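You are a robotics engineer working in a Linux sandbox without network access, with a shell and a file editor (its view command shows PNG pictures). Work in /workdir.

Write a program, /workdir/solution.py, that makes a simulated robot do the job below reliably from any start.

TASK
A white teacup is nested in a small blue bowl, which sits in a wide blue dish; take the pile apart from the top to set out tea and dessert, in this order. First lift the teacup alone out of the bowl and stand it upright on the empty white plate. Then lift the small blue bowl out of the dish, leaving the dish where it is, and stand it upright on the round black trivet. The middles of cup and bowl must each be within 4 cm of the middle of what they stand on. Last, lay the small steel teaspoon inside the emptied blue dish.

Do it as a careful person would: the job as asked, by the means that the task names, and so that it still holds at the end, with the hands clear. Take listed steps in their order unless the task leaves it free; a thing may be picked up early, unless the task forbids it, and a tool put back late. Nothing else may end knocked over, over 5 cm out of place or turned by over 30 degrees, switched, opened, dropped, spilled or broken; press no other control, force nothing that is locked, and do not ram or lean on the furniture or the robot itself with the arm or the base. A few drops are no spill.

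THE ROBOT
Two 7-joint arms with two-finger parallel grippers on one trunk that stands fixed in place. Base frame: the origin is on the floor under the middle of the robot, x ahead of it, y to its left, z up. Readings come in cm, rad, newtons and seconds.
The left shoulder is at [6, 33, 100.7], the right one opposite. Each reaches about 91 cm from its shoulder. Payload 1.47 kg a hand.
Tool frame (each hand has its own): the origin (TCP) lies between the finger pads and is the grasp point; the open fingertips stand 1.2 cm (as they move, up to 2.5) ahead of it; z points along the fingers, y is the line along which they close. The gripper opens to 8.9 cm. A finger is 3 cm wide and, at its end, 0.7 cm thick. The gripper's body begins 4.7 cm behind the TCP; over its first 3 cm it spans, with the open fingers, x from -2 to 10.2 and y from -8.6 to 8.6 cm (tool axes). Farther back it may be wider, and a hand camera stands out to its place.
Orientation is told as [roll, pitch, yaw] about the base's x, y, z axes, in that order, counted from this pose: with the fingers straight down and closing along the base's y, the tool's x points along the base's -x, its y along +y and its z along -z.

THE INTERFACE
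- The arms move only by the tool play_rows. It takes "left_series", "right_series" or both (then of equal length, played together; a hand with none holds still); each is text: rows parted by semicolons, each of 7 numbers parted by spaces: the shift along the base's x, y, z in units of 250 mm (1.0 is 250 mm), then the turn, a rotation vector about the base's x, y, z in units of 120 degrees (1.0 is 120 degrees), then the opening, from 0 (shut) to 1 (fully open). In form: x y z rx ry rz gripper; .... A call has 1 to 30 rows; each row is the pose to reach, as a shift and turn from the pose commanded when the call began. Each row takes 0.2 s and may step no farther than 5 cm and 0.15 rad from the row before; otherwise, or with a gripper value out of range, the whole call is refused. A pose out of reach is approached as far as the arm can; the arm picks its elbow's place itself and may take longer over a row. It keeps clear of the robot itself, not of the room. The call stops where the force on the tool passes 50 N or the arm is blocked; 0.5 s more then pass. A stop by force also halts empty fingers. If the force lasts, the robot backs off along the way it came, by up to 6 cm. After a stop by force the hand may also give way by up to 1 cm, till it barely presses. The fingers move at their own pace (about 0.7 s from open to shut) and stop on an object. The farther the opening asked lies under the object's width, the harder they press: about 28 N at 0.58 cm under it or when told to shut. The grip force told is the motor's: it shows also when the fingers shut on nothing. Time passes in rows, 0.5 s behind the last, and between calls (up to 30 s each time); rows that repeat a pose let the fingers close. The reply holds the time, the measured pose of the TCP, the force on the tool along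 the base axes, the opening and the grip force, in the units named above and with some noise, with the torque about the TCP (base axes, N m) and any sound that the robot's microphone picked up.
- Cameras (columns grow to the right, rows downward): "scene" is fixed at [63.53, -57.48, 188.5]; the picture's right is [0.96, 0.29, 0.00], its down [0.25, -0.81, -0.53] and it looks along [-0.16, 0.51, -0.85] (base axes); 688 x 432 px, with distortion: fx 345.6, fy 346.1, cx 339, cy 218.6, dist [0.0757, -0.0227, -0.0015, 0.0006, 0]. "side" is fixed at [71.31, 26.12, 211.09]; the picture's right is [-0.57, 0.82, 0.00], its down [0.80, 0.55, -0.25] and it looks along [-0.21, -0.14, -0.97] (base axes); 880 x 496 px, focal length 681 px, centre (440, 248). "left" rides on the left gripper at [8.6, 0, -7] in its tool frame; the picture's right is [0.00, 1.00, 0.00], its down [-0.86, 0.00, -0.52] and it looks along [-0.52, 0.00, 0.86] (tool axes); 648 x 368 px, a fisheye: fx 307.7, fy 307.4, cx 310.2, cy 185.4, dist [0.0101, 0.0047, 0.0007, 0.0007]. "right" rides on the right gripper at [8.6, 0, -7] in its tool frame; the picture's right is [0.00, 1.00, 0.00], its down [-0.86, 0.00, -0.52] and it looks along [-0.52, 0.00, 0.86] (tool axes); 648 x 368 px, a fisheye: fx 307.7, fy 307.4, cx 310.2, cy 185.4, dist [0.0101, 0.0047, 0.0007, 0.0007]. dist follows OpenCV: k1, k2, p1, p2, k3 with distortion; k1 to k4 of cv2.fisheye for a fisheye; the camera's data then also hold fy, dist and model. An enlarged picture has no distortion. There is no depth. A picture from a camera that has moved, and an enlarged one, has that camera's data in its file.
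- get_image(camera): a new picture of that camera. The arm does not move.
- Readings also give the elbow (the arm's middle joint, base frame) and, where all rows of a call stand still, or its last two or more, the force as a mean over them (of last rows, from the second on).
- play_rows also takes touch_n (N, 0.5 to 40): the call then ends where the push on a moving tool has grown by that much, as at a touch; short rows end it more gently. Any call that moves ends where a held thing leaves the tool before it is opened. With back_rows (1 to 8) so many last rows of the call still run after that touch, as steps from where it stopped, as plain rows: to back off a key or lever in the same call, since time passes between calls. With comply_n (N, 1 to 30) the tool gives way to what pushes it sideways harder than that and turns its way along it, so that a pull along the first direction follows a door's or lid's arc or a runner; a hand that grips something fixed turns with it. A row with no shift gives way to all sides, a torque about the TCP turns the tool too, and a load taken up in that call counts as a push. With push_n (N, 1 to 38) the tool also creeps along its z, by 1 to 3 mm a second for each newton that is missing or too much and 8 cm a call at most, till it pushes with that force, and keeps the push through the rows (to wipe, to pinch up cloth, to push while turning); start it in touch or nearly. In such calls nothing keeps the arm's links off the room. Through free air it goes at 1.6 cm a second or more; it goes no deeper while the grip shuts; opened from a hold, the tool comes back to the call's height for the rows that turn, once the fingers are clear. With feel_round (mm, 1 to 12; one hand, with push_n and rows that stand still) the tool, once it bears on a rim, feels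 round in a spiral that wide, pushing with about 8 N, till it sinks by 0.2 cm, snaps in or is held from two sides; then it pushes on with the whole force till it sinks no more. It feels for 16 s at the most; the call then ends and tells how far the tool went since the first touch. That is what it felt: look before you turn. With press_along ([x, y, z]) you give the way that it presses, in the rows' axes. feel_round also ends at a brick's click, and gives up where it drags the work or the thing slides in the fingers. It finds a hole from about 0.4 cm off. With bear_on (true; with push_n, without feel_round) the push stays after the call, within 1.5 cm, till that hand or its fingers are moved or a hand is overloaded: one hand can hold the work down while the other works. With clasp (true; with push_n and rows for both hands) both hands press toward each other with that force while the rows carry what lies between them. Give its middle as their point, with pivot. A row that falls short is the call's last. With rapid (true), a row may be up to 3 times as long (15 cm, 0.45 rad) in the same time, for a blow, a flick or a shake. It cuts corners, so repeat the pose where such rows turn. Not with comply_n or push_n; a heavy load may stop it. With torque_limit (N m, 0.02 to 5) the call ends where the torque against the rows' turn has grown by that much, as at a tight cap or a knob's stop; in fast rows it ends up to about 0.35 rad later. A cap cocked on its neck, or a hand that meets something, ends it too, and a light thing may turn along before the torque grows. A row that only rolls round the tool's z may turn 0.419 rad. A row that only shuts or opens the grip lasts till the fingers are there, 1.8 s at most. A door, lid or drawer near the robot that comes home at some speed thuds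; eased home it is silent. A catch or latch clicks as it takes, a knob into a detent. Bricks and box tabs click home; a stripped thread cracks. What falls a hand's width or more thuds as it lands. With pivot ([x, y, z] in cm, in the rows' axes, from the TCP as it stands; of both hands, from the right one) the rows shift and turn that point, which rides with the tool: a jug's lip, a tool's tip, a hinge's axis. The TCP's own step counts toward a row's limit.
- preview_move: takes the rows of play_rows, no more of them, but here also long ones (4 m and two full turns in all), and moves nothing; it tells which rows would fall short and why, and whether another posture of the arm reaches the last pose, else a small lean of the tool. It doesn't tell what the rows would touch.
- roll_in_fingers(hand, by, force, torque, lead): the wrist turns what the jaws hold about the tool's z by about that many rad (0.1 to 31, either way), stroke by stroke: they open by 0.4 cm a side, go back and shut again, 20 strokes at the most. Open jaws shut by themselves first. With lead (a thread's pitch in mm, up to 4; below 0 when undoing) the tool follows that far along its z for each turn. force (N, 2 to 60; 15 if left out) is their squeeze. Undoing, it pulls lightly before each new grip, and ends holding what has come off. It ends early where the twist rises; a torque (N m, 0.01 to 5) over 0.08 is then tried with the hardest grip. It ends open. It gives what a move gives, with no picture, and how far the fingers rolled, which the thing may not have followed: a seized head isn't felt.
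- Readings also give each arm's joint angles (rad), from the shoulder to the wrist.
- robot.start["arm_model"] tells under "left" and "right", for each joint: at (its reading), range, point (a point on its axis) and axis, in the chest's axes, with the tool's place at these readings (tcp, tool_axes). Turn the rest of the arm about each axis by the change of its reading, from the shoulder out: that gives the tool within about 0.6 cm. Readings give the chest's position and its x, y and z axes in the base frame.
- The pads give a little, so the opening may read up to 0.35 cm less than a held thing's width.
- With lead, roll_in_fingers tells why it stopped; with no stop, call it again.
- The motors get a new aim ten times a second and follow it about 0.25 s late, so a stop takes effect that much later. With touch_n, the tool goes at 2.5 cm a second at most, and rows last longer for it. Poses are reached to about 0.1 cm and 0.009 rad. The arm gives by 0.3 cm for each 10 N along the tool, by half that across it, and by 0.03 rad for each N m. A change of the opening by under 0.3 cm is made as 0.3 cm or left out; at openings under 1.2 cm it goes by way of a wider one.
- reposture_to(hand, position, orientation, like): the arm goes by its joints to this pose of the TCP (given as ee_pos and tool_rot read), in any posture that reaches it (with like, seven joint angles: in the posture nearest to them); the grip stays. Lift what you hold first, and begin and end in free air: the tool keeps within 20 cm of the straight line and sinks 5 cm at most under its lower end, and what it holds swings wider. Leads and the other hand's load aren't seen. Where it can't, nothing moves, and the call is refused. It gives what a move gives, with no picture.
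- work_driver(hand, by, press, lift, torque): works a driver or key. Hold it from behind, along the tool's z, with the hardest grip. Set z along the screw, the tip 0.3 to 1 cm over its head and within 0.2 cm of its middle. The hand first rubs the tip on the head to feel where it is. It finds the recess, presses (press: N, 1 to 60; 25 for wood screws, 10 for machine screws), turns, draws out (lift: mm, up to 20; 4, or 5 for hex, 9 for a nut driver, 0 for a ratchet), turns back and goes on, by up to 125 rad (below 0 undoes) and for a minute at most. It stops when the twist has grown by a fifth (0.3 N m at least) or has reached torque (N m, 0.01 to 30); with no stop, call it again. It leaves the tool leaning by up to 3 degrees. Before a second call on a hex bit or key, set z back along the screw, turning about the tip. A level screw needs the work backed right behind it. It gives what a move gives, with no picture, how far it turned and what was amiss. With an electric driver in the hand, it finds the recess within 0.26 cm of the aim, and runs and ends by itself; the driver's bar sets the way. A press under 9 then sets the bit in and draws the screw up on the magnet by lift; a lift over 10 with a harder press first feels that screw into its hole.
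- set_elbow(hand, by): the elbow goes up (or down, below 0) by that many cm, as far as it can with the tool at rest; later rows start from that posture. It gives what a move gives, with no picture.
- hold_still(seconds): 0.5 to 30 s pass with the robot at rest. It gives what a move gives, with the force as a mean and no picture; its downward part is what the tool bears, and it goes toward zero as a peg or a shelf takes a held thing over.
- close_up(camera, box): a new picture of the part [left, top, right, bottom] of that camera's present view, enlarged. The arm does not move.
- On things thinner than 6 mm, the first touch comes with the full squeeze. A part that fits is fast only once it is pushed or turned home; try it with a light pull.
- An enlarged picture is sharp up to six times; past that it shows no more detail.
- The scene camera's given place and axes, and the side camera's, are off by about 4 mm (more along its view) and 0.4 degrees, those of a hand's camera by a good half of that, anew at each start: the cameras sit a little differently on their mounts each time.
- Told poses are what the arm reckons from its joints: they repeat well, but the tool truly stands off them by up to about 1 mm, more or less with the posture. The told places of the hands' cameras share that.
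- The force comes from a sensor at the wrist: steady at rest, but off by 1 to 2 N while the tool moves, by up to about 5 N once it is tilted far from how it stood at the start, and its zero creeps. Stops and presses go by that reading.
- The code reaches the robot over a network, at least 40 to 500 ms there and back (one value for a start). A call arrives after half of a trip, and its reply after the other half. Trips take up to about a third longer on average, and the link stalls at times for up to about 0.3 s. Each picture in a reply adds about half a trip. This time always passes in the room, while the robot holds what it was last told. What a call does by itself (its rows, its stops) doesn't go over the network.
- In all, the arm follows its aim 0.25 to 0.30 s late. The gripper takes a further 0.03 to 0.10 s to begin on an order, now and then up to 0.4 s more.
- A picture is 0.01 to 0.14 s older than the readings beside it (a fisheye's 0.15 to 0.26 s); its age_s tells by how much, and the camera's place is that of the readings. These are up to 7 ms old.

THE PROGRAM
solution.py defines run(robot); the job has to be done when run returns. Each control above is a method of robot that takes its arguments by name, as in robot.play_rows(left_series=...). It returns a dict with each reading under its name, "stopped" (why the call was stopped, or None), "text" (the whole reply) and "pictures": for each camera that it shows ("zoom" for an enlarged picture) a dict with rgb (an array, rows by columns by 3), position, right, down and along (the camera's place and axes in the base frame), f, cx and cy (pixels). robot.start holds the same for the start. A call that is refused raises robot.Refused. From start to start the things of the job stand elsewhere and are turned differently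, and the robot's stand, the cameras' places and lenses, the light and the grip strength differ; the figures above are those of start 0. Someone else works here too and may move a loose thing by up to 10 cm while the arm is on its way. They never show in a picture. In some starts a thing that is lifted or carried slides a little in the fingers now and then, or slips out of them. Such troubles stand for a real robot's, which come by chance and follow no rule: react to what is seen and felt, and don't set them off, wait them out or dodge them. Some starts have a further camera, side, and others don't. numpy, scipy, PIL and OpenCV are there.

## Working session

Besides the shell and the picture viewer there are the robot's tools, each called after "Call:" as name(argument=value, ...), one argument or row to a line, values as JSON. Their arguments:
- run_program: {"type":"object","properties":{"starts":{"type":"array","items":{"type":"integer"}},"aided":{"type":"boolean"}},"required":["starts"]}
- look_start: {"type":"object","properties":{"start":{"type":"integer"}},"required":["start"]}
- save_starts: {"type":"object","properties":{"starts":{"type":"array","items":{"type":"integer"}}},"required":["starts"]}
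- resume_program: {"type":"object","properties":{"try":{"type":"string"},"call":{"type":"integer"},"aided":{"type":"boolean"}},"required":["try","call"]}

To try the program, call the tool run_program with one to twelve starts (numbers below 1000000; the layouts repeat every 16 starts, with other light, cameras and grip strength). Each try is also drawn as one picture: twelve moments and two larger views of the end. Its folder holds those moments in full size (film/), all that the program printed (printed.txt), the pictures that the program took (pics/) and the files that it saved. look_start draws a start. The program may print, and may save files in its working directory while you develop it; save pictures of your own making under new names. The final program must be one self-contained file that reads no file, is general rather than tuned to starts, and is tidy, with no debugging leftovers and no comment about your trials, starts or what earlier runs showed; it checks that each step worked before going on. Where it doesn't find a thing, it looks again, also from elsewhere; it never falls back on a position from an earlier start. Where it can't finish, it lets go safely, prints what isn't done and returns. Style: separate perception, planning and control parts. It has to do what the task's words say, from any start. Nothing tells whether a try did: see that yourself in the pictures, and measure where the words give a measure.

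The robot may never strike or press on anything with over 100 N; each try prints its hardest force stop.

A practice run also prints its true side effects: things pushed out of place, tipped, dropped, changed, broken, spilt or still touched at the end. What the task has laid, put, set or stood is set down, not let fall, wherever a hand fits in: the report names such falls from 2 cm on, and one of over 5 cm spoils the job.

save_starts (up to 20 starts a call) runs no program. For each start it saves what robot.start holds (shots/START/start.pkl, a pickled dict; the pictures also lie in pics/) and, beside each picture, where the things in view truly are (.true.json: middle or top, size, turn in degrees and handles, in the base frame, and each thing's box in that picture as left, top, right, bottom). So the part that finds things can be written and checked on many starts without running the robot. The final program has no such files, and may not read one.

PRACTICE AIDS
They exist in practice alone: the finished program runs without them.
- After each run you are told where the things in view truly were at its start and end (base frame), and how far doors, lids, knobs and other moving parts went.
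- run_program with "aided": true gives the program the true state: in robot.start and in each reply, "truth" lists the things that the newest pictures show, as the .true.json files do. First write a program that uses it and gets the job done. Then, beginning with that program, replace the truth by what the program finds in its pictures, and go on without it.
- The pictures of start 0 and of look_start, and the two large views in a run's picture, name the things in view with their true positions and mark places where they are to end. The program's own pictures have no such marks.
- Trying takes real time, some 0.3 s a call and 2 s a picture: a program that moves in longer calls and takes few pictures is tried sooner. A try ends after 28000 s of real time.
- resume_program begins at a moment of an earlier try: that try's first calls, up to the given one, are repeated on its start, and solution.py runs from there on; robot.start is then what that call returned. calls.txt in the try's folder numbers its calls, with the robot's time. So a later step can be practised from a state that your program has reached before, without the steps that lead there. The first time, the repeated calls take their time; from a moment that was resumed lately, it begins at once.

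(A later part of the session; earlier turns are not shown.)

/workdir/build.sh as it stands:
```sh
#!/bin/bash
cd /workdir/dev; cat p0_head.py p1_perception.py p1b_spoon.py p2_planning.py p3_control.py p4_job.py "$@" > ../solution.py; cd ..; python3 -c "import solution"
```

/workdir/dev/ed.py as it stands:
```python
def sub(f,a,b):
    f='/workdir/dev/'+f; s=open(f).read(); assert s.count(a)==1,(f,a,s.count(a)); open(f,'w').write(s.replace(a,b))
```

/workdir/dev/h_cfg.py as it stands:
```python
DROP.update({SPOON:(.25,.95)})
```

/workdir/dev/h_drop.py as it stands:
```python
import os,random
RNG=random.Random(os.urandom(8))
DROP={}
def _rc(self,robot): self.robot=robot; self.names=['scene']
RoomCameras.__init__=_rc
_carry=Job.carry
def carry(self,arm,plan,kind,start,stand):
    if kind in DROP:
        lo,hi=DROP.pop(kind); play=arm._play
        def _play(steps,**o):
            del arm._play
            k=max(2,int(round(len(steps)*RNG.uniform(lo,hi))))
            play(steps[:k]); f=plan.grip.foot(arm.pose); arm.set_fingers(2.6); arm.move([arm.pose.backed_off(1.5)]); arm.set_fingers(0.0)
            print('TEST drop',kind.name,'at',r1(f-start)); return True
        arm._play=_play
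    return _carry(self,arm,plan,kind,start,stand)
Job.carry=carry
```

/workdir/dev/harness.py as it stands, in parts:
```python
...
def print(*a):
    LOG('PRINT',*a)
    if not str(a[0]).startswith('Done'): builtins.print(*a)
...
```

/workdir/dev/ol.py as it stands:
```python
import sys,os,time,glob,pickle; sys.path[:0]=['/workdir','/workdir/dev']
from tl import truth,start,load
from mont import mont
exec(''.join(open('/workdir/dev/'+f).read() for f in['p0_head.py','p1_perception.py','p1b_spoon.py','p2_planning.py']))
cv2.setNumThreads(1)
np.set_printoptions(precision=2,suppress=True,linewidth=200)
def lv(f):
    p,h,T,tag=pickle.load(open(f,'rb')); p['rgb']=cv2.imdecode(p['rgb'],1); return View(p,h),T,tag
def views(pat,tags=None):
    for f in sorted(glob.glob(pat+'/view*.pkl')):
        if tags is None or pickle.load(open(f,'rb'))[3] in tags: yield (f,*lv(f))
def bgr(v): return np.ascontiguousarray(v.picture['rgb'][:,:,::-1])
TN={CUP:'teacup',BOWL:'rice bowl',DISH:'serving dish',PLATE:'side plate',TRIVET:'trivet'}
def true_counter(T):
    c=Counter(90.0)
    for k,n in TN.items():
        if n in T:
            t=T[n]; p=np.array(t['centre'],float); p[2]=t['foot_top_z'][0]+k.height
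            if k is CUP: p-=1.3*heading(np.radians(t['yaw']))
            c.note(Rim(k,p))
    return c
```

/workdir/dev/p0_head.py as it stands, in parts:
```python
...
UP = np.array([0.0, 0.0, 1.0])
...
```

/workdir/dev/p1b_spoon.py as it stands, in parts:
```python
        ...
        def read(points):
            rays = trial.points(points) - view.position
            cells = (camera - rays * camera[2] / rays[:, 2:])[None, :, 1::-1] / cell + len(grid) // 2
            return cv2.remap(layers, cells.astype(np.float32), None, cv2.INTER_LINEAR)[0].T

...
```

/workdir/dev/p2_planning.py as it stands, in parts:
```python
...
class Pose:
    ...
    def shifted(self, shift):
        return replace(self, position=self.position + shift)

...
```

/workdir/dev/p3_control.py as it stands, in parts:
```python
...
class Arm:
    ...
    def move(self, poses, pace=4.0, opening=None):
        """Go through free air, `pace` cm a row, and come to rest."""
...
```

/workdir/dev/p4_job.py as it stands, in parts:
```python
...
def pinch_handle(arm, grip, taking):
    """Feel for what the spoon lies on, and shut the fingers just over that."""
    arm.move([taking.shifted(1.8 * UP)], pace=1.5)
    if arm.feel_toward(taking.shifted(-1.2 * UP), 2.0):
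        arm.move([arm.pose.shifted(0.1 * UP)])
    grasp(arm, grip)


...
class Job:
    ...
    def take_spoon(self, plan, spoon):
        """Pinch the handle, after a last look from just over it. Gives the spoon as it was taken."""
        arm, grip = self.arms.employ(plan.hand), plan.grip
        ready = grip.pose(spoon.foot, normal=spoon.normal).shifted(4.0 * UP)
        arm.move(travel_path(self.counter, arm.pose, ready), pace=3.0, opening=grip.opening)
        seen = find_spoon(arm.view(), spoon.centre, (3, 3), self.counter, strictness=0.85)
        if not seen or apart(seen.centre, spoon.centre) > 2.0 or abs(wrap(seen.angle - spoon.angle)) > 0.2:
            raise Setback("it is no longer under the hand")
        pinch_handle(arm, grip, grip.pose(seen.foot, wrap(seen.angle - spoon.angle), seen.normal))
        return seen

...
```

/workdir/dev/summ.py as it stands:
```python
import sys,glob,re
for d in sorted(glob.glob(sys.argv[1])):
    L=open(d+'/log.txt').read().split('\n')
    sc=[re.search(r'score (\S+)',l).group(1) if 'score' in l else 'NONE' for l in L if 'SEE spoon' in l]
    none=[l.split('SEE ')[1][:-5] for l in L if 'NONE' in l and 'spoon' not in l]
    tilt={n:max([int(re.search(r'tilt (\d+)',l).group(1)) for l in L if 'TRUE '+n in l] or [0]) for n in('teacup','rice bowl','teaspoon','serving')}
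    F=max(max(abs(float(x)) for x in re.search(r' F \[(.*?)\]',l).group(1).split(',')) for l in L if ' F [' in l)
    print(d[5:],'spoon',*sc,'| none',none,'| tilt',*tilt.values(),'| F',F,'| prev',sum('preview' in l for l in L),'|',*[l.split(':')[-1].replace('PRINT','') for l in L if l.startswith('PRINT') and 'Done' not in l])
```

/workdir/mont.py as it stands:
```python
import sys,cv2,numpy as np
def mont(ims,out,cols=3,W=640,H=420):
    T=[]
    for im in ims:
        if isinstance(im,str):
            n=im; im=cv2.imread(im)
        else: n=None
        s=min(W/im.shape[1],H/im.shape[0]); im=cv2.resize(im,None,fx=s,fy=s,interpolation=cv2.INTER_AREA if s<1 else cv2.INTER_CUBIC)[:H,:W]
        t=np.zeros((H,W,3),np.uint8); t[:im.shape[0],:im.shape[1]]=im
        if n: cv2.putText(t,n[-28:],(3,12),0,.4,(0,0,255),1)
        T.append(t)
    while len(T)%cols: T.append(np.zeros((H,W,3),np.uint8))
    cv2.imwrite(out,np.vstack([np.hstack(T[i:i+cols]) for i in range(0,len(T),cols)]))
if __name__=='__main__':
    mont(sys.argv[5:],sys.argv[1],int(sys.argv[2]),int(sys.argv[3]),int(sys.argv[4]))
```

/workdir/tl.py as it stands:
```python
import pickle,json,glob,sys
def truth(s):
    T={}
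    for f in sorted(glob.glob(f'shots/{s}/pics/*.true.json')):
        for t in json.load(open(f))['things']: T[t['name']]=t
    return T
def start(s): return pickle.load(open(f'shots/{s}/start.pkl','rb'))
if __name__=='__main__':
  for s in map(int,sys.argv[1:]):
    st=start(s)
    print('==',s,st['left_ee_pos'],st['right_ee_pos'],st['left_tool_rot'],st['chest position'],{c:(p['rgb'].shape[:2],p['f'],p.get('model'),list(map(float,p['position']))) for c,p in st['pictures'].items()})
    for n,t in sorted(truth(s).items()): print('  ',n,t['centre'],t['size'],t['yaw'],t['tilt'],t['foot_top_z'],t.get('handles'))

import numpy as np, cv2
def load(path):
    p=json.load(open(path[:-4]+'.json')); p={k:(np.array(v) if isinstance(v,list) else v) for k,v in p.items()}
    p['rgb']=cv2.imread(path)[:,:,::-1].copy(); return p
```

Call:
resume_program(
  try="013_start44",
  call=71,
  aided=true,
)

```text
start 44: the program ran to its end; ended at 359 s after 98 calls; force stops 0; side effects: none; picture: runs/017_start44/film.png
truly, at the start (base frame, cm): teacup middle [59.0, 4.9, 95.1], turned -90.0 degrees; side plate middle [57.2, 36.0, 91.0], turned -62.0 degrees; rice bowl middle [59.0, 4.9, 93.3], turned -90.0 degrees; trivet middle [56.5, -19.5, 90.9], turned -75.0 degrees; teaspoon middle [53.8, -50.1, 90.7], turned 59.0 degrees; serving dish middle [59.0, 5.0, 92.2], turned -90.0 degrees
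truly, at the end (base frame, cm): teacup middle [58.2, 34.5, 93.7], turned -96.0 degrees; side plate middle [57.2, 36.0, 91.0], turned -62.0 degrees; rice bowl middle [57.2, -20.0, 94.5], turned -96.0 degrees; trivet middle [56.5, -19.5, 90.9], turned -75.0 degrees; teaspoon middle [58.0, 3.3, 92.9], turned 63.0 degrees; serving dish middle [58.9, 4.8, 92.2], turned -90.0 degrees
truly, parts that move: left burner knob turns from 0 (shut) to 170 (open) degrees: 0 at the start, 0 to 0 on the way, 0 at the end; middle burner knob turns from 0 (shut) to 170 (open) degrees: 0 at the start, 0 to 0 on the way, 0 at the end; right burner knob turns from 0 (shut) to 170 (open) degrees: 0 at the start, 0 to 0 on the way, 0 at the end; kitchen scale tare button slides from 0 (shut) to 2 (open) mm: -0 at the start, -0 to -0 on the way, -0 at the end
Setback (lay the teaspoon in the dish): the teaspoon is nowhere to be seen
```

Call:
run_program(
  starts=[48,49,50,51,52,53,54,55,56,57,58,59],
  aided=true,
)

```text
start 48: the program ran to its end; ended at 139 s after 77 calls; force stops 0; side effects: none; picture: runs/018_start48/film.png
truly, at the start (base frame, cm): teacup middle [54.0, 9.9, 95.1], turned -90.0 degrees; side plate middle [53.8, 51.0, 91.0], turned -48.0 degrees; rice bowl middle [54.0, 9.9, 93.3], turned -90.0 degrees; trivet middle [55.0, -18.9, 90.9], turned -27.0 degrees; teaspoon middle [61.7, -38.1, 90.7], turned -44.0 degrees; serving dish middle [54.0, 10.0, 92.2], turned -90.0 degrees; left burner knob middle [72.7, -13.0, 91.7], turned to 0.0 degrees (shut 0.0, open 170.0)
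truly, at the end (base frame, cm): teacup middle [53.9, 50.3, 93.7], turned -87.0 degrees; side plate middle [53.8, 51.0, 91.0], turned -48.0 degrees; rice bowl middle [55.0, -18.5, 94.5], turned -91.0 degrees; trivet middle [55.0, -18.9, 90.9], turned -27.0 degrees; teaspoon middle [53.7, 10.0, 93.1], turned -6.0 degrees; serving dish middle [54.0, 10.0, 92.2], turned -90.0 degrees
truly, parts that move: left burner knob turns from 0 (shut) to 170 (open) degrees: 0 at the start, 0 to 0 on the way, 0 at the end; middle burner knob turns from 0 (shut) to 170 (open) degrees: 0 at the start, 0 to 0 on the way, 0 at the end; kitchen scale tare button slides from 0 (shut) to 2 (open) mm: -0 at the start, -0 to -0 on the way, -0 at the end; right burner knob turns from 0 (shut) to 170 (open) degrees: 0 at the start, 0 to 0 on the way, 0 at the end

start 49: the program ran to its end; ended at 137 s after 81 calls; force stops 0; side effects: none; picture: runs/018_start49/film.png
truly, at the start (base frame, cm): teacup middle [64.0, 14.9, 95.1], turned -90.0 degrees; side plate middle [64.2, 59.6, 91.0], turned -30.0 degrees; rice bowl middle [64.0, 14.9, 93.3], turned -90.0 degrees; trivet middle [60.7, -9.3, 90.9], turned -81.0 degrees; teaspoon middle [68.1, -43.7, 90.7], turned -121.0 degrees; serving dish middle [64.0, 15.0, 92.2], turned -90.0 degrees
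truly, at the end (base frame, cm): teacup middle [64.6, 57.4, 93.7], turned -92.0 degrees; side plate middle [64.2, 59.6, 91.0], turned -30.0 degrees; rice bowl middle [60.9, -9.3, 94.5], turned -91.0 degrees; trivet middle [60.7, -9.3, 90.9], turned -81.0 degrees; teaspoon middle [65.2, 15.8, 92.8], turned -149.0 degrees; serving dish middle [64.0, 15.0, 92.2], turned -90.0 degrees
truly, parts that move: left burner knob turns from 0 (shut) to 170 (open) degrees: 0 at the start, 0 to 0 on the way, 0 at the end; middle burner knob turns from 0 (shut) to 170 (open) degrees: 0 at the start, 0 to 0 on the way, 0 at the end; kitchen scale tare button slides from 0 (shut) to 2 (open) mm: -0 at the start, -0 to -0 on the way, -0 at the end; right burner knob turns from 0 (shut) to 170 (open) degrees: 0 at the start, 0 to 0 on the way, 0 at the end

start 50: the program ran to its end; ended at 109 s after 78 calls; force stops 0; side effects: none; picture: runs/018_start50/film.png
truly, at the start (base frame, cm): teacup middle [59.0, 4.9, 95.1], turned -90.0 degrees; side plate middle [56.8, 53.9, 91.0], turned 53.0 degrees; rice bowl middle [59.0, 4.9, 93.3], turned -90.0 degrees; trivet middle [60.6, -21.6, 90.9], turned -177.0 degrees; teaspoon middle [56.7, -38.6, 90.7], turned -33.0 degrees; serving dish middle [59.0, 5.0, 92.2], turned -90.0 degrees
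truly, at the end (base frame, cm): teacup middle [56.7, 53.3, 93.7], turned -96.0 degrees; side plate middle [56.8, 53.9, 91.0], turned 53.0 degrees; rice bowl middle [60.6, -21.4, 94.5], turned -101.0 degrees; trivet middle [60.6, -21.6, 90.9], turned -177.0 degrees; teaspoon middle [59.1, 4.5, 93.1], turned -14.0 degrees; serving dish middle [59.0, 5.0, 92.2], turned -90.0 degrees
truly, parts that move: left burner knob turns from 0 (shut) to 170 (open) degrees: 0 at the start, 0 to 0 on the way, 0 at the end; middle burner knob turns from 0 (shut) to 170 (open) degrees: 0 at the start, 0 to 0 on the way, 0 at the end; kitchen scale tare button slides from 0 (shut) to 2 (open) mm: -0 at the start, -0 to -0 on the way, -0 at the end; right burner knob turns from 0 (shut) to 170 (open) degrees: 0 at the start, 0 to 0 on the way, 0 at the end; left pan cupboard door turns from 0 (shut) to 108 (open) degrees: 0 at the start, 0 to 0 on the way, 0 at the end

start 51: the program ran to its end; ended at 188 s after 96 calls; force stops 0; side effects: none; picture: runs/018_start51/film.png
truly, at the start (base frame, cm): teacup middle [59.0, 14.9, 95.1], turned -90.0 degrees; side plate middle [52.7, 44.7, 91.0], turned -178.0 degrees; rice bowl middle [59.0, 14.9, 93.3], turned -90.0 degrees; trivet middle [61.1, -10.5, 90.9], turned -97.0 degrees; teaspoon middle [60.6, -30.2, 90.7], turned 15.0 degrees; serving dish middle [59.0, 15.0, 92.2], turned -90.0 degrees
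truly, at the end (base frame, cm): teacup middle [53.5, 43.5, 93.7], turned -94.0 degrees; side plate middle [52.7, 44.7, 91.0], turned -178.0 degrees; rice bowl middle [61.9, -10.8, 94.5], turned -95.0 degrees; trivet middle [61.1, -10.5, 90.9], turned -97.0 degrees; teaspoon middle [58.1, 14.2, 92.8], turned 39.0 degrees; serving dish middle [59.0, 15.0, 92.2], turned -90.0 degrees
truly, parts that move: left burner knob turns from 0 (shut) to 170 (open) degrees: 0 at the start, 0 to 0 on the way, 0 at the end; middle burner knob turns from 0 (shut) to 170 (open) degrees: 0 at the start, 0 to 0 on the way, 0 at the end; kitchen scale tare button slides from 0 (shut) to 2 (open) mm: -0 at the start, -0 to -0 on the way, -0 at the end; right burner knob turns from 0 (shut) to 170 (open) degrees: 0 at the start, 0 to 0 on the way, 0 at the end; left pan cupboard door turns from 0 (shut) to 108 (open) degrees: 0 at the start, 0 to 0 on the way, 0 at the end
Setback (lay the teaspoon in the dish): it slipped out of the fingers

start 52: the program ran to its end; ended at 178 s after 95 calls; force stops 0; side effects: none; picture: runs/018_start52/film.png
truly, at the start (base frame, cm): teacup middle [54.0, 9.9, 95.1], turned -90.0 degrees; side plate middle [54.8, 53.2, 91.0], turned -164.0 degrees; rice bowl middle [54.0, 9.9, 93.3], turned -90.0 degrees; trivet middle [49.8, -25.5, 90.9], turned 1.0 degrees; teaspoon middle [59.9, -42.7, 90.7], turned -42.0 degrees; serving dish middle [54.0, 10.0, 92.2], turned -90.0 degrees
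truly, at the end (base frame, cm): teacup middle [54.8, 51.5, 93.7], turned -86.0 degrees; side plate middle [54.8, 53.2, 91.0], turned -164.0 degrees; rice bowl middle [49.9, -25.8, 94.5], turned -85.0 degrees; trivet middle [49.8, -25.5, 90.9], turned 1.0 degrees; teaspoon middle [53.8, 10.2, 93.1], turned -23.0 degrees; serving dish middle [54.0, 10.0, 92.2], turned -90.0 degrees
truly, parts that move: left burner knob turns from 0 (shut) to 170 (open) degrees: 0 at the start, 0 to 0 on the way, 0 at the end; middle burner knob turns from 0 (shut) to 170 (open) degrees: 0 at the start, 0 to 0 on the way, 0 at the end; kitchen scale tare button slides from 0 (shut) to 2 (open) mm: -0 at the start, -0 to -0 on the way, -0 at the end; right burner knob turns from 0 (shut) to 170 (open) degrees: 0 at the start, 0 to 0 on the way, 0 at the end

start 53: the program ran to its end; ended at 116 s after 76 calls; force stops 0; side effects: none; picture: runs/018_start53/film.png
truly, at the start (base frame, cm): teacup middle [59.0, 9.9, 95.1], turned -90.0 degrees; side plate middle [55.1, 50.6, 91.0], turned -14.0 degrees; rice bowl middle [59.0, 9.9, 93.3], turned -90.0 degrees; trivet middle [52.9, -16.5, 90.9], turned -9.0 degrees; teaspoon middle [50.4, -42.3, 90.7], turned 159.0 degrees; serving dish middle [59.0, 10.0, 92.2], turned -90.0 degrees
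truly, at the end (base frame, cm): teacup middle [55.2, 48.9, 93.7], turned -94.0 degrees; side plate middle [55.1, 50.6, 91.0], turned -14.0 degrees; rice bowl middle [53.1, -16.3, 94.5], turned -102.0 degrees; trivet middle [52.9, -16.5, 90.9], turned -9.0 degrees; teaspoon middle [59.0, 9.6, 93.1], turned 179.0 degrees; serving dish middle [59.0, 10.0, 92.2], turned -90.0 degrees
truly, parts that move: left burner knob turns from 0 (shut) to 170 (open) degrees: 0 at the start, 0 to 0 on the way, 0 at the end; middle burner knob turns from 0 (shut) to 170 (open) degrees: 0 at the start, 0 to 0 on the way, 0 at the end; kitchen scale tare button slides from 0 (shut) to 2 (open) mm: -0 at the start, -0 to -0 on the way, -0 at the end; right burner knob turns from 0 (shut) to 170 (open) degrees: 0 at the start, 0 to 0 on the way, 0 at the end

start 54: the program ran to its end; ended at 131 s after 76 calls; force stops 0; side effects: none; picture: runs/018_start54/film.png
truly, at the start (base frame, cm): teacup middle [54.0, 4.9, 95.1], turned -90.0 degrees; side plate middle [51.7, 33.8, 91.0], turned -108.0 degrees; rice bowl middle [54.0, 4.9, 93.3], turned -90.0 degrees; trivet middle [49.3, -20.6, 90.9], turned -178.0 degrees; teaspoon middle [52.1, -39.3, 90.7], turned 128.0 degrees; serving dish middle [54.0, 5.0, 92.2], turned -90.0 degrees
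truly, at the end (base frame, cm): teacup middle [52.0, 32.4, 93.7], turned -93.0 degrees; side plate middle [51.7, 33.8, 91.0], turned -108.0 degrees; rice bowl middle [49.7, -20.2, 94.5], turned -95.0 degrees; trivet middle [49.3, -20.6, 90.9], turned -178.0 degrees; teaspoon middle [53.9, 4.5, 93.1], turned 131.0 degrees; serving dish middle [54.0, 5.0, 92.2], turned -90.0 degrees
truly, parts that move: left burner knob turns from 0 (shut) to 170 (open) degrees: 0 at the start, 0 to 0 on the way, 0 at the end; middle burner knob turns from 0 (shut) to 170 (open) degrees: 0 at the start, 0 to 0 on the way, 0 at the end; kitchen scale tare button slides from 0 (shut) to 2 (open) mm: -0 at the start, -0 to -0 on the way, -0 at the end; right burner knob turns from 0 (shut) to 170 (open) degrees: 0 at the start, 0 to 0 on the way, 0 at the end; left pan cupboard door turns from 0 (shut) to 108 (open) degrees: 0 at the start, 0 to 0 on the way, 0 at the end

start 55: the program ran to its end; ended at 118 s after 76 calls; force stops 0; side effects: none; picture: runs/018_start55/film.png
truly, at the start (base frame, cm): teacup middle [54.0, 9.9, 95.1], turned -90.0 degrees; side plate middle [54.0, 56.3, 91.0], turned -90.0 degrees; rice bowl middle [54.0, 9.9, 93.3], turned -90.0 degrees; trivet middle [50.1, -22.4, 90.9], turned -68.0 degrees; teaspoon middle [56.8, -46.8, 90.7], turned 94.0 degrees; serving dish middle [54.0, 10.0, 92.2], turned -90.0 degrees
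truly, at the end (base frame, cm): teacup middle [53.0, 55.4, 93.7], turned -95.0 degrees; side plate middle [54.0, 56.3, 91.0], turned -90.0 degrees; rice bowl middle [50.3, -23.1, 94.5], turned -94.0 degrees; trivet middle [50.1, -22.4, 90.9], turned -68.0 degrees; teaspoon middle [54.0, 9.8, 93.1], turned 95.0 degrees; serving dish middle [54.0, 10.0, 92.2], turned -90.0 degrees
truly, parts that move: left burner knob turns from 0 (shut) to 170 (open) degrees: 0 at the start, 0 to 0 on the way, 0 at the end; middle burner knob turns from 0 (shut) to 170 (open) degrees: 0 at the start, 0 to 0 on the way, 0 at the end; kitchen scale tare button slides from 0 (shut) to 2 (open) mm: -0 at the start, -0 to -0 on the way, -0 at the end; right burner knob turns from 0 (shut) to 170 (open) degrees: 0 at the start, 0 to 0 on the way, 0 at the end

start 56: the program ran to its end; ended at 142 s after 78 calls; force stops 0; side effects: none; picture: runs/018_start56/film.png
truly, at the start (base frame, cm): teacup middle [64.0, 4.9, 95.1], turned -90.0 degrees; side plate middle [66.2, 33.8, 91.0], turned 3.0 degrees; rice bowl middle [64.0, 4.9, 93.3], turned -90.0 degrees; trivet middle [67.8, -27.7, 90.9], turned 21.0 degrees; teaspoon middle [65.6, -49.7, 90.7], turned 72.0 degrees; serving dish middle [64.0, 5.0, 92.2], turned -90.0 degrees
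truly, at the end (base frame, cm): teacup middle [66.3, 32.4, 93.7], turned -97.0 degrees; side plate middle [66.2, 33.8, 91.0], turned 3.0 degrees; rice bowl middle [67.5, -27.6, 94.5], turned -100.0 degrees; trivet middle [67.8, -27.7, 90.9], turned 21.0 degrees; teaspoon middle [63.9, 4.6, 93.0], turned 73.0 degrees; serving dish middle [64.0, 5.0, 92.2], turned -90.0 degrees
truly, parts that move: left burner knob turns from 0 (shut) to 170 (open) degrees: 0 at the start, 0 to 0 on the way, 0 at the end; middle burner knob turns from 0 (shut) to 170 (open) degrees: 0 at the start, 0 to 0 on the way, 0 at the end; kitchen scale tare button slides from 0 (shut) to 2 (open) mm: -0 at the start, -0 to -0 on the way, -0 at the end; right burner knob turns from 0 (shut) to 170 (open) degrees: 0 at the start, 0 to 0 on the way, 0 at the end

start 57: the program ran to its end; ended at 115 s after 78 calls; force stops 0; side effects: none; picture: runs/018_start57/film.png
truly, at the start (base frame, cm): teacup middle [64.0, 4.9, 95.1], turned -90.0 degrees; side plate middle [61.1, 34.9, 91.0], turned 168.0 degrees; rice bowl middle [64.0, 4.9, 93.3], turned -90.0 degrees; trivet middle [60.6, -20.0, 90.9], turned 174.0 degrees; teaspoon middle [70.1, -37.1, 90.7], turned -160.0 degrees; serving dish middle [64.0, 5.0, 92.2], turned -90.0 degrees
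truly, at the end (base frame, cm): teacup middle [61.4, 33.0, 93.7], turned -92.0 degrees; side plate middle [61.1, 34.9, 91.0], turned 168.0 degrees; rice bowl middle [59.9, -19.9, 94.5], turned -90.0 degrees; trivet middle [60.6, -20.0, 90.9], turned 174.0 degrees; teaspoon middle [63.9, 5.0, 93.1], turned -159.0 degrees; serving dish middle [64.0, 5.0, 92.2], turned -90.0 degrees
truly, parts that move: left burner knob turns from 0 (shut) to 170 (open) degrees: 0 at the start, 0 to 0 on the way, 0 at the end; middle burner knob turns from 0 (shut) to 170 (open) degrees: 0 at the start, 0 to 0 on the way, 0 at the end; kitchen scale tare button slides from 0 (shut) to 2 (open) mm: -0 at the start, -0 to -0 on the way, -0 at the end; right burner knob turns from 0 (shut) to 170 (open) degrees: 0 at the start, 0 to 0 on the way, 0 at the end

start 58: the program ran to its end; ended at 119 s after 78 calls; force stops 0; side effects: none; picture: runs/018_start58/film.png
truly, at the start (base frame, cm): teacup middle [59.0, 9.9, 95.1], turned -90.0 degrees; side plate middle [54.8, 55.6, 91.0], turned -88.0 degrees; rice bowl middle [59.0, 9.9, 93.3], turned -90.0 degrees; trivet middle [61.1, -15.7, 90.9], turned -14.0 degrees; teaspoon middle [58.6, -48.9, 90.7], turned -139.0 degrees; serving dish middle [59.0, 10.0, 92.2], turned -90.0 degrees
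truly, at the end (base frame, cm): teacup middle [54.4, 53.9, 93.7], turned -93.0 degrees; side plate middle [54.8, 55.6, 91.0], turned -88.0 degrees; rice bowl middle [60.8, -16.5, 94.5], turned -95.0 degrees; trivet middle [61.1, -15.7, 90.9], turned -14.0 degrees; teaspoon middle [59.2, 10.5, 93.1], turned -138.0 degrees; serving dish middle [59.0, 10.0, 92.2], turned -90.0 degrees
truly, parts that move: left burner knob turns from 0 (shut) to 170 (open) degrees: 0 at the start, 0 to 0 on the way, 0 at the end; middle burner knob turns from 0 (shut) to 170 (open) degrees: 0 at the start, 0 to 0 on the way, 0 at the end; kitchen scale tare button slides from 0 (shut) to 2 (open) mm: -0 at the start, -0 to -0 on the way, -0 at the end; right burner knob turns from 0 (shut) to 170 (open) degrees: 0 at the start, 0 to 0 on the way, 0 at the end

start 59: the program ran to its end; ended at 127 s after 80 calls; force stops 0; side effects: none; picture: runs/018_start59/film.png
truly, at the start (base frame, cm): teacup middle [64.0, 9.9, 95.1], turned -90.0 degrees; side plate middle [63.5, 45.7, 91.0], turned 153.0 degrees; rice bowl middle [64.0, 9.9, 93.3], turned -90.0 degrees; trivet middle [62.4, -17.3, 90.9], turned -93.0 degrees; teaspoon middle [56.7, -49.0, 90.7], turned 28.0 degrees; serving dish middle [64.0, 10.0, 92.2], turned -90.0 degrees
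truly, at the end (base frame, cm): teacup middle [62.8, 44.8, 93.7], turned -91.0 degrees; side plate middle [63.5, 45.7, 91.0], turned 153.0 degrees; rice bowl middle [62.8, -17.1, 94.5], turned -93.0 degrees; trivet middle [62.4, -17.3, 90.9], turned -93.0 degrees; teaspoon middle [64.0, 10.2, 93.0], turned 29.0 degrees; serving dish middle [64.0, 10.0, 92.2], turned -90.0 degrees
truly, parts that move: left burner knob turns from 0 (shut) to 170 (open) degrees: 0 at the start, 0 to 0 on the way, 0 at the end; middle burner knob turns from 0 (shut) to 170 (open) degrees: 0 at the start, 0 to 0 on the way, 0 at the end; kitchen scale tare button slides from 0 (shut) to 2 (open) mm: -0 at the start, -0 to -0 on the way, -0 at the end; right burner knob turns from 0 (shut) to 170 (open) degrees: 0 at the start, 0 to 0 on the way, 0 at the end
```

```bash
cd /workdir && python3 dev/summ.py 'runs/018*' | cut -c1-200; cat > dev/joints.py <<'E'
import sys,glob,re,numpy as np
for d in sorted(glob.glob(sys.argv[1])):
    L=open(d+'/log.txt').read(); out=[d[5:]]
    for h in 'lr':
        R=re.findall(r'^\d+ %s t .*elb (\[.*?\]) J (\[.*?\])'%h,L,re.M)
        E=np.array([eval(r[0]) for r in R]); J=np.array([eval(r[1]) for r in R])
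        out+=[h,np.abs(J).max(0)[[0,2,4,6]],'elb y %d..%d z>%d'%(E[:,1].min(),E[:,1].max(),E[:,2].min())]
    print(*out,'repost',L.count('reposture'))
E
python3 dev/joints.py 'runs/018*'; grep -B9 -A3 "slipped" runs/018_start51/log.txt | sed -E 's/elb \[[^]]*\] J \[[^]]*\]//' | cut -c1-170; grep -h "SEE spoon" runs/018_start52/log.txt; grep -h "SEE spoon" runs/018*/log.txt | grep -o "cpu.*" | sort | tail -2
```

```text
018_start48 spoon 0.54 0.66 | none [] | tilt 1 1 8 0 | F 1.9 | prev 0 |
018_start49 spoon 0.78 0.76 | none [] | tilt 2 1 16 0 | F 2.4 | prev 0 |
018_start50 spoon 0.75 0.77 | none ['hand dish', 'hand dish'] | tilt 1 2 1 0 | F 1.5 | prev 0 |
018_start51 spoon 0.68 0.68 0.68 0.75 | none [] | tilt 1 1 177 0 | F 2.2 | prev 0 |  it slipped out of the fingers
018_start52 spoon NONE NONE 0.78 0.75 | none ['hand trivet', 'hand dish', 'hand dish'] | tilt 2 1 6 0 | F 2.3 | prev 0 |
018_start53 spoon 0.79 0.44 | none [] | tilt 2 2 4 0 | F 1.6 | prev 0 |
018_start54 spoon 0.80 0.54 | none [] | tilt 2 1 16 0 | F 2.0 | prev 0 |
018_start55 spoon 0.63 0.72 | none [] | tilt 3 1 5 0 | F 2.1 | prev 0 |
018_start56 spoon 0.82 0.73 | none [] | tilt 5 4 7 0 | F 2.8 | prev 0 |
018_start57 spoon 0.74 0.60 | none [] | tilt 1 0 5 0 | F 1.5 | prev 0 |
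018_start58 spoon 0.74 0.53 | none [] | tilt 1 1 7 0 | F 1.5 | prev 0 |
018_start59 spoon 0.77 0.70 | none ['hand dish'] | tilt 1 2 6 0 | F 2.3 | prev 0 |
018_start48 l [2.2 2.6 0.6 2. ] elb y 14..29 z>120 r [0.7 0.3 0.4 1.4] elb y -40..-20 z>124 repost 1
018_start49 l [1.  0.9 0.4 1.8] elb y 22..43 z>126 r [0.8 0.4 0.6 1.7] elb y -43..-17 z>120 repost 0
018_start50 l [1.3 1.4 0.4 1.8] elb y 18..47 z>125 r [0.7 0.2 0.4 2.1] elb y -38..-22 z>123 repost 0
018_start51 l [2.2 2.6 0.4 2. ] elb y 19..36 z>124 r [0.6 0.3 0.2 2.1] elb y -37..-20 z>121 repost 1
018_start52 l [1.2 1.2 0.5 1.9] elb y 15..51 z>121 r [1.1 0.8 0.4 1.4] elb y -50..-16 z>122 repost 0
018_start53 l [1.  1.  0.3 1.8] elb y 25..45 z>126 r [1.  0.6 0.4 2.2] elb y -44..-18 z>122 repost 0
018_start54 l [1.4 1.1 0.5 1.9] elb y 22..51 z>124 r [0.8 0.6 0.5 1.5] elb y -46..-21 z>124 repost 0
018_start55 l [1.  0.9 0.3 1.8] elb y 19..46 z>123 r [0.5 0.3 0.3 2.1] elb y -37..-23 z>123 repost 0
018_start56 l [0.8 0.4 0.1 1.8] elb y 22..39 z>125 r [1.  0.8 0.5 1.8] elb y -42..-21 z>122 repost 0
018_start57 l [1.1 1.1 0.5 1.9] elb y 16..50 z>121 r [1.3 0.8 0.6 1.5] elb y -52..-16 z>122 repost 0
018_start58 l [0.9 0.8 0.4 2.1] elb y 20..42 z>122 r [1.  0.7 0.4 1.5] elb y -48..-17 z>121 repost 0
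018_start59 l [1.1 1.1 0.3 1.9] elb y 18..47 z>123 r [1.  0.9 0.6 1.3] elb y -47..-16 z>120 repost 0
66 r t 129.2 [60.3, -30.1, 92.9] [0.0, 18.0, -166.0] F [-0.1, 0.2, 0.8] w 2.56  TOUCH
67 r t 130.7 [60.3, -30.1, 92.9] [0.0, 18.0, -166.0] F [0.3, 0.1, 0.7] w 2.56  TOUCH
68 r t 132.5 [60.3, -30.1, 93.0] [0.0, 18.0, -166.0] F [0.0, 0.1, 0.4] w 2.56  
69 r t 134.5 [60.3, -30.1, 93.0] [0.0, 18.0, -166.0] F [0.1, 0.3, 0.2] w 0.64  
       TRUE teaspoon [60.5, -30.0, 90.7] yaw 12.0 tilt 11 [89.7, 91.7]
70 r t 136.7 [60.1, -25.0, 101.7] [0.0, 18.0, -163.0] F [-0.1, 0.2, 0.7] w 0.0  stopped in row 6 (right hand): the held thing left the tool; the commanded pose is now the
       TRUE teaspoon [58.4, -31.0, 90.8] yaw 1.0 tilt 177 [89.7, 91.8]
71 r t 138.5 [60.1, -25.0, 101.7] [0.0, 18.0, -163.0] F [-0.2, 0.1, 0.4] w 2.6  
72 r t 140.5 [58.9, -25.4, 105.6] [0.0, 18.0, -163.0] F [0.0, 0.1, 0.2] w 2.6  
PRINT Setback (lay the teaspoon in the dish): it slipped out of the fingers
74 r t 143.4 [59.4, -25.1, 109.7] [0.0, -0.0, -172.0] F [-0.3, 0.3, 0.4] w 8.88  
75 get_image {'camera': 'right'}
   VIEW 20 
   SEE spoon NONE
   SEE spoon NONE
   SEE spoon [60.2, -42.7, 90.4] ang -42 slope 0 score 0.78 err [0.18, 0.19, -0.28, -0.23] cpu 2.7
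   SEE spoon [59.8, -42.8, 90.4] ang -41 slope 0 score 0.75 err [-0.04, -0.15, -0.28, 0.74] cpu 1.2
cpu 2.8
cpu 2.9
```

```bash
cd /workdir && for s in 48 51; do python3 -c "
import pickle; s=pickle.load(open('shots/$s/start.pkl','rb')); print(s['left_ee_pos'],s['left_joint angles'],s['left_elbow'])"; grep -E "^[0-9]+ (l t|repos)" runs/018_start$s/log.txt | sed -E 's/F \[[^]]*\] //; s/\.0([],])/\1/g' | cut -c1-150 | awk 'NR<5||NR==8||NR==9||NR>12'; done; grep -B3 "SEE spoon" runs/018_start52/log.txt | grep " t " | cut -c1-70
python3 - <<'E'
import pickle,glob,numpy as np
np.set_printoptions(precision=2,suppress=True,linewidth=200)
S=[pickle.load(open(f,'rb')) for f in glob.glob('/workdir/shots/*/start.pkl')]
for h in('left','right'):
    for k in('_joint angles','_ee_pos'): print(h,k,*np.percentile([s[h+k] for s in S],[0,100],axis=0))
print(*np.percentile([s['chest position'] for s in S],[0,100],axis=0))
E
```

```text
[35.42, 16.69, 120.31] [1.272, -0.452, -0.508, 1.712, -0.222, 1.824, -2.389] [5.9, 42.01, 129.1]
6 l t 9.0 [53.5, 9.3, 115.7] [0, 0, 55] w 8.89 elb [16, 24, 127] J [1, 0.3, -0.7, 1.1, 0.2, 1.7, -1.9] 
9 l t 11.9 [54.3, 10.7, 112.1] [-0, -0, 54] w 8.89 elb [15, 25, 128] J [1, 0.3, -0.7, 1.3, 0.2, 1.6, -1.9] 
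14 l t 20.4 [56.9, 8, 106] [-8, -3, -157] w 2.48 elb [20, 17, 121] J [1.1, 0.7, -1.1, 1.1, 0.5, 1.8, 0.6] 
15 l t 22.4 [57.1, 7.6, 103] [-10, 0, -137] w 2.48 elb [20, 15, 120] J [1.1, 0.8, -1.1, 1.1, 0.6, 1.8, 0.9] 
20 l t 35.1 [56.7, 48.5, 100.7] [-10, 0, -137] w 0.63 elb [22, 25, 124] J [0.7, 0.6, -1.3, 1.6, 0.4, 1.4, 0.2] 
22 l t 39.2 [56.7, 48.5, 96.8] [-10, 0, -137] w 0.63 elb [22, 24, 124] J [0.8, 0.6, -1.3, 1.7, 0.4, 1.3, 0.2] TOUCH
28 l t 47.5 [53.4, 50.9, 112.2] [-0, -0, -139] w 8.89 elb [18, 29, 128] J [0.7, 0.4, -1.4, 1.4, 0.3, 1.6, 0.1] 
31 l t 53.8 [34.1, 33, 118.2] [-0, 0, 90] w 8.89 elb [-1, 19, 126] J [2.2, 0.7, -2.6, 1.9, 0.3, 1.9, -2] 
32 reposture_to {'hand': 'left', 'position': [34, 32.99, 118.21587434497526], 'orientation': [0, 0, 1.5707963267948966], 'like': [0, -0.6, 0, 1.95, 0,
[39.34, 24.47, 122.02] [1.428, -0.52, -0.728, 1.6, -0.358, 1.923, -2.501] [7.89, 44.51, 128.1]
6 l t 10.3 [54.9, 15.4, 114.9] [-12, -2, 62] w 8.88 elb [11, 32, 130] J [1.3, -0, -0.9, 1.6, -0, 1.4, -1.7] 
9 l t 13.8 [59.5, 15.4, 112.1] [-0, 0, 61] w 8.88 elb [19, 22, 125] J [0.9, 0.5, -1, 1.1, 0.4, 1.7, -2] 
14 l t 20.7 [54.9, 13.4, 102.7] [-10, -0, 122] w 2.48 elb [10, 23, 128] J [1.7, 0.3, -1.4, 1.8, 0.2, 1.2, -0.8] 
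16 l t 23.5 [55.3, 13.6, 101.7] [-10, 0, 122] w 2.48 elb [10, 22, 128] J [1.6, 0.3, -1.4, 1.8, 0.2, 1.1, -0.8] 
20 l t 34.9 [50, 42.5, 100.5] [-10, 0, 122] w 0.64 elb [7, 26, 130] J [2.1, 0.3, -2.3, 2.2, 0.2, 1, -1.4] 
22 l t 39.3 [50.1, 42.6, 96.5] [-10, 0, 122] w 0.64 elb [8, 27, 130] J [2, 0.3, -2.3, 2.3, 0.2, 0.9, -1.4] TOUCH
28 l t 48.4 [53.1, 45.4, 112] [-0, 0, 114] w 8.84 elb [12, 36, 130] J [2, -0.1, -2.2, 1.5, -0.1, 1.5, -1.4] 
31 l t 52.9 [33.9, 33, 118] [0, 0, 90] w 8.84 elb [-2, 19, 126] J [2.2, 0.7, -2.6, 1.9, 0.3, 1.9, -2] 
32 reposture_to {'hand': 'left', 'position': [33.980000000000004, 33, 118.0311499238536], 'orientation': [0, 0, 1.5707963267948966], 'like': [0, -0.6,
41 l t 76.6 [57.2, 21.5, 100.2] [19, -0, -165] w 2.56 elb [13, 33, 130] J [-0.1, 0.1, 0.2, 1.9, 0.3, 1.1, 0.2] 
43 l t 79.4 [57.4, 21.4, 99.2] [19, 0, -165] w 2.56 elb [14, 33, 129] J [-0.1, 0.1, 0.2, 1.9, 0.3, 1, 0.2] 
44 l t 83.0 [57.7, 20.2, 95.8] [19, -0, -165] w 2.56 elb [15, 33, 129] J [-0.1, 0.1, 0.2, 2, 0.3, 0.9, 0.2] TOUCH
45 l t 84.3 [57.7, 20.3, 95.8] [19, -0, -165] w 2.52 elb [15, 33, 129] J [-0.1, 0.1, 0.2, 2, 0.3, 0.9, 0.2] 
46 l t 86.1 [57.6, 20.4, 95.6] [19, -0, -165] w 1.04 elb [15, 33, 129] J [-0.1, 0.1, 0.2, 2, 0.3, 0.9, 0.2] 
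47 l t 90.1 [60.3, -5.1, 99.7] [19, 0, -165] w 1.04 elb [23, 26, 124] J [0.3, 0.5, 0.3, 1.4, 0.1, 1, 0.8] 
49 l t 94.0 [60.3, -5.1, 96.8] [19, 0, -165] w 1.04 elb [23, 26, 124] J [0.3, 0.5, 0.3, 1.5, 0.1, 0.9, 0.8] TOUCH
50 l t 95.4 [60.3, -5.1, 96.8] [19, 0, -165] w 1.04 elb [23, 26, 124] J [0.3, 0.5, 0.3, 1.5, 0.1, 0.9, 0.8] TOUCH
52 l t 98.0 [60.3, -5.1, 96.8] [19, 0, -165] w 2.56 elb [23, 26, 124] J [0.3, 0.5, 0.3, 1.5, 0.1, 0.9, 0.8] 
53 l t 100.2 [59.8, -3.4, 101.7] [19, 0, -165] w 2.56 elb [22, 27, 125] J [0.3, 0.4, 0.3, 1.5, 0.1, 1, 0.8] 
55 l t 105.6 [34, 32.9, 118] [-0, -0, 90] w 2.56 elb [-6, 35, 128] J [0.1, -0.6, -0.1, 1.9, -0, 1.8, -1.5] 
64 r t 107.6 [50.5, -53.7, 116.5] [12.0, 2.0, -128.0] F [0.1, -0.1, 0.
67 r t 120.3 [53.5, -15.6, 116.8] [0.0, 0.0, -82.0] F [0.0, -0.1, 0.3]
70 r t 133.4 [55.1, -36.1, 116.8] [-0.0, 0.0, -126.0] F [-0.2, -0.2, 0
73 r t 142.0 [60.1, -42.6, 96.6] [0.0, 10.0, 138.0] F [0.4, -0.1, 0.7]
left _joint angles [-0.82 -0.8  -0.73  1.39 -0.48  1.66 -2.59] [ 1.43 -0.16  0.02  1.96  0.01  2.03  2.35]
left _ee_pos [ 26.9   10.14 116.09] [ 39.34  53.62 126.86]
right _joint angles [ 0.58 -0.54 -0.57  1.33 -0.24  1.66 -2.52] [ 1.37 -0.1   0.09  1.87  0.02  2.02 -2.34]
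right _ee_pos [ 29.57 -19.33 116.06] [ 38.63  -5.99 126.99]
[ -0.02  -0.03 100.68] [  0.02   0.02 100.72]
```

```bash
cd /workdir/dev && export OMP_NUM_THREADS=1 && python3 - <<'E'
from ol import *
import re
ims=[]
for s,k in((53,-1),(58,-1),(54,-1),(52,0)):
    d=f'/workdir/runs/018_start{s}'; n=int(re.findall(r'VIEW (\d+) \n   SEE spoon',open(d+'/log.txt').read())[k])
    v,T,_=lv(d+f'/view{n:03d}.pkl'); im=bgr(v)
    cs,_=cv2.findContours(v.images['clear'].astype(np.uint8),cv2.RETR_LIST,cv2.CHAIN_APPROX_SIMPLE); cv2.drawContours(im,cs,-1,(0,0,255),1); ims.append(im)
mont(ims,'/workdir/pics/m4.png',2,560,318)
E
```

```text
(no output)
```

View /workdir/pics/m4.png

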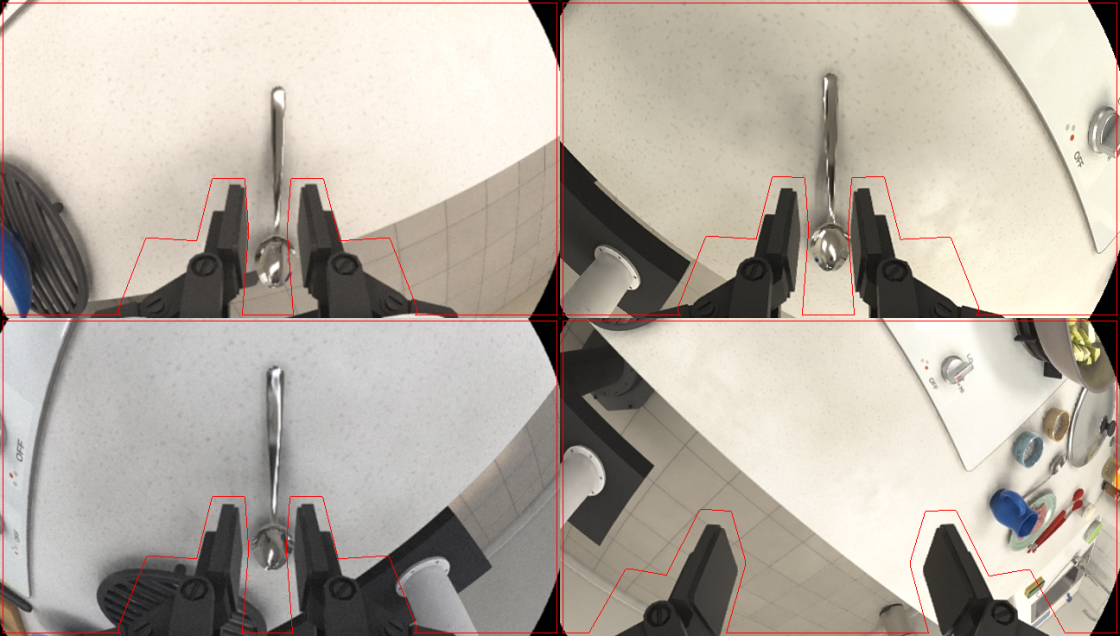

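```bash
cd /workdir/dev && python3 - <<'E'
from ed import sub
sub('p4_job.py','''        """Pinch the handle, after a last look from just over it. Gives the spoon as it was taken."""''',
'''        """Pinch the handle, after a last look between the fingers. Gives the spoon as it was taken."""''')
sub('p4_job.py','pace=3.0, opening=grip.opening)','pace=3.0, opening=2 * grip.opening)')
sub('p4_job.py','arm.move([taking.shifted(1.8 * UP)], pace=1.5)','arm.move([taking.shifted(1.8 * UP)], pace=0.8, opening=grip.opening)')
E
cd ..; ./build.sh harness.py h_drop.py h_cfg.py
```

```text
(no output)
```

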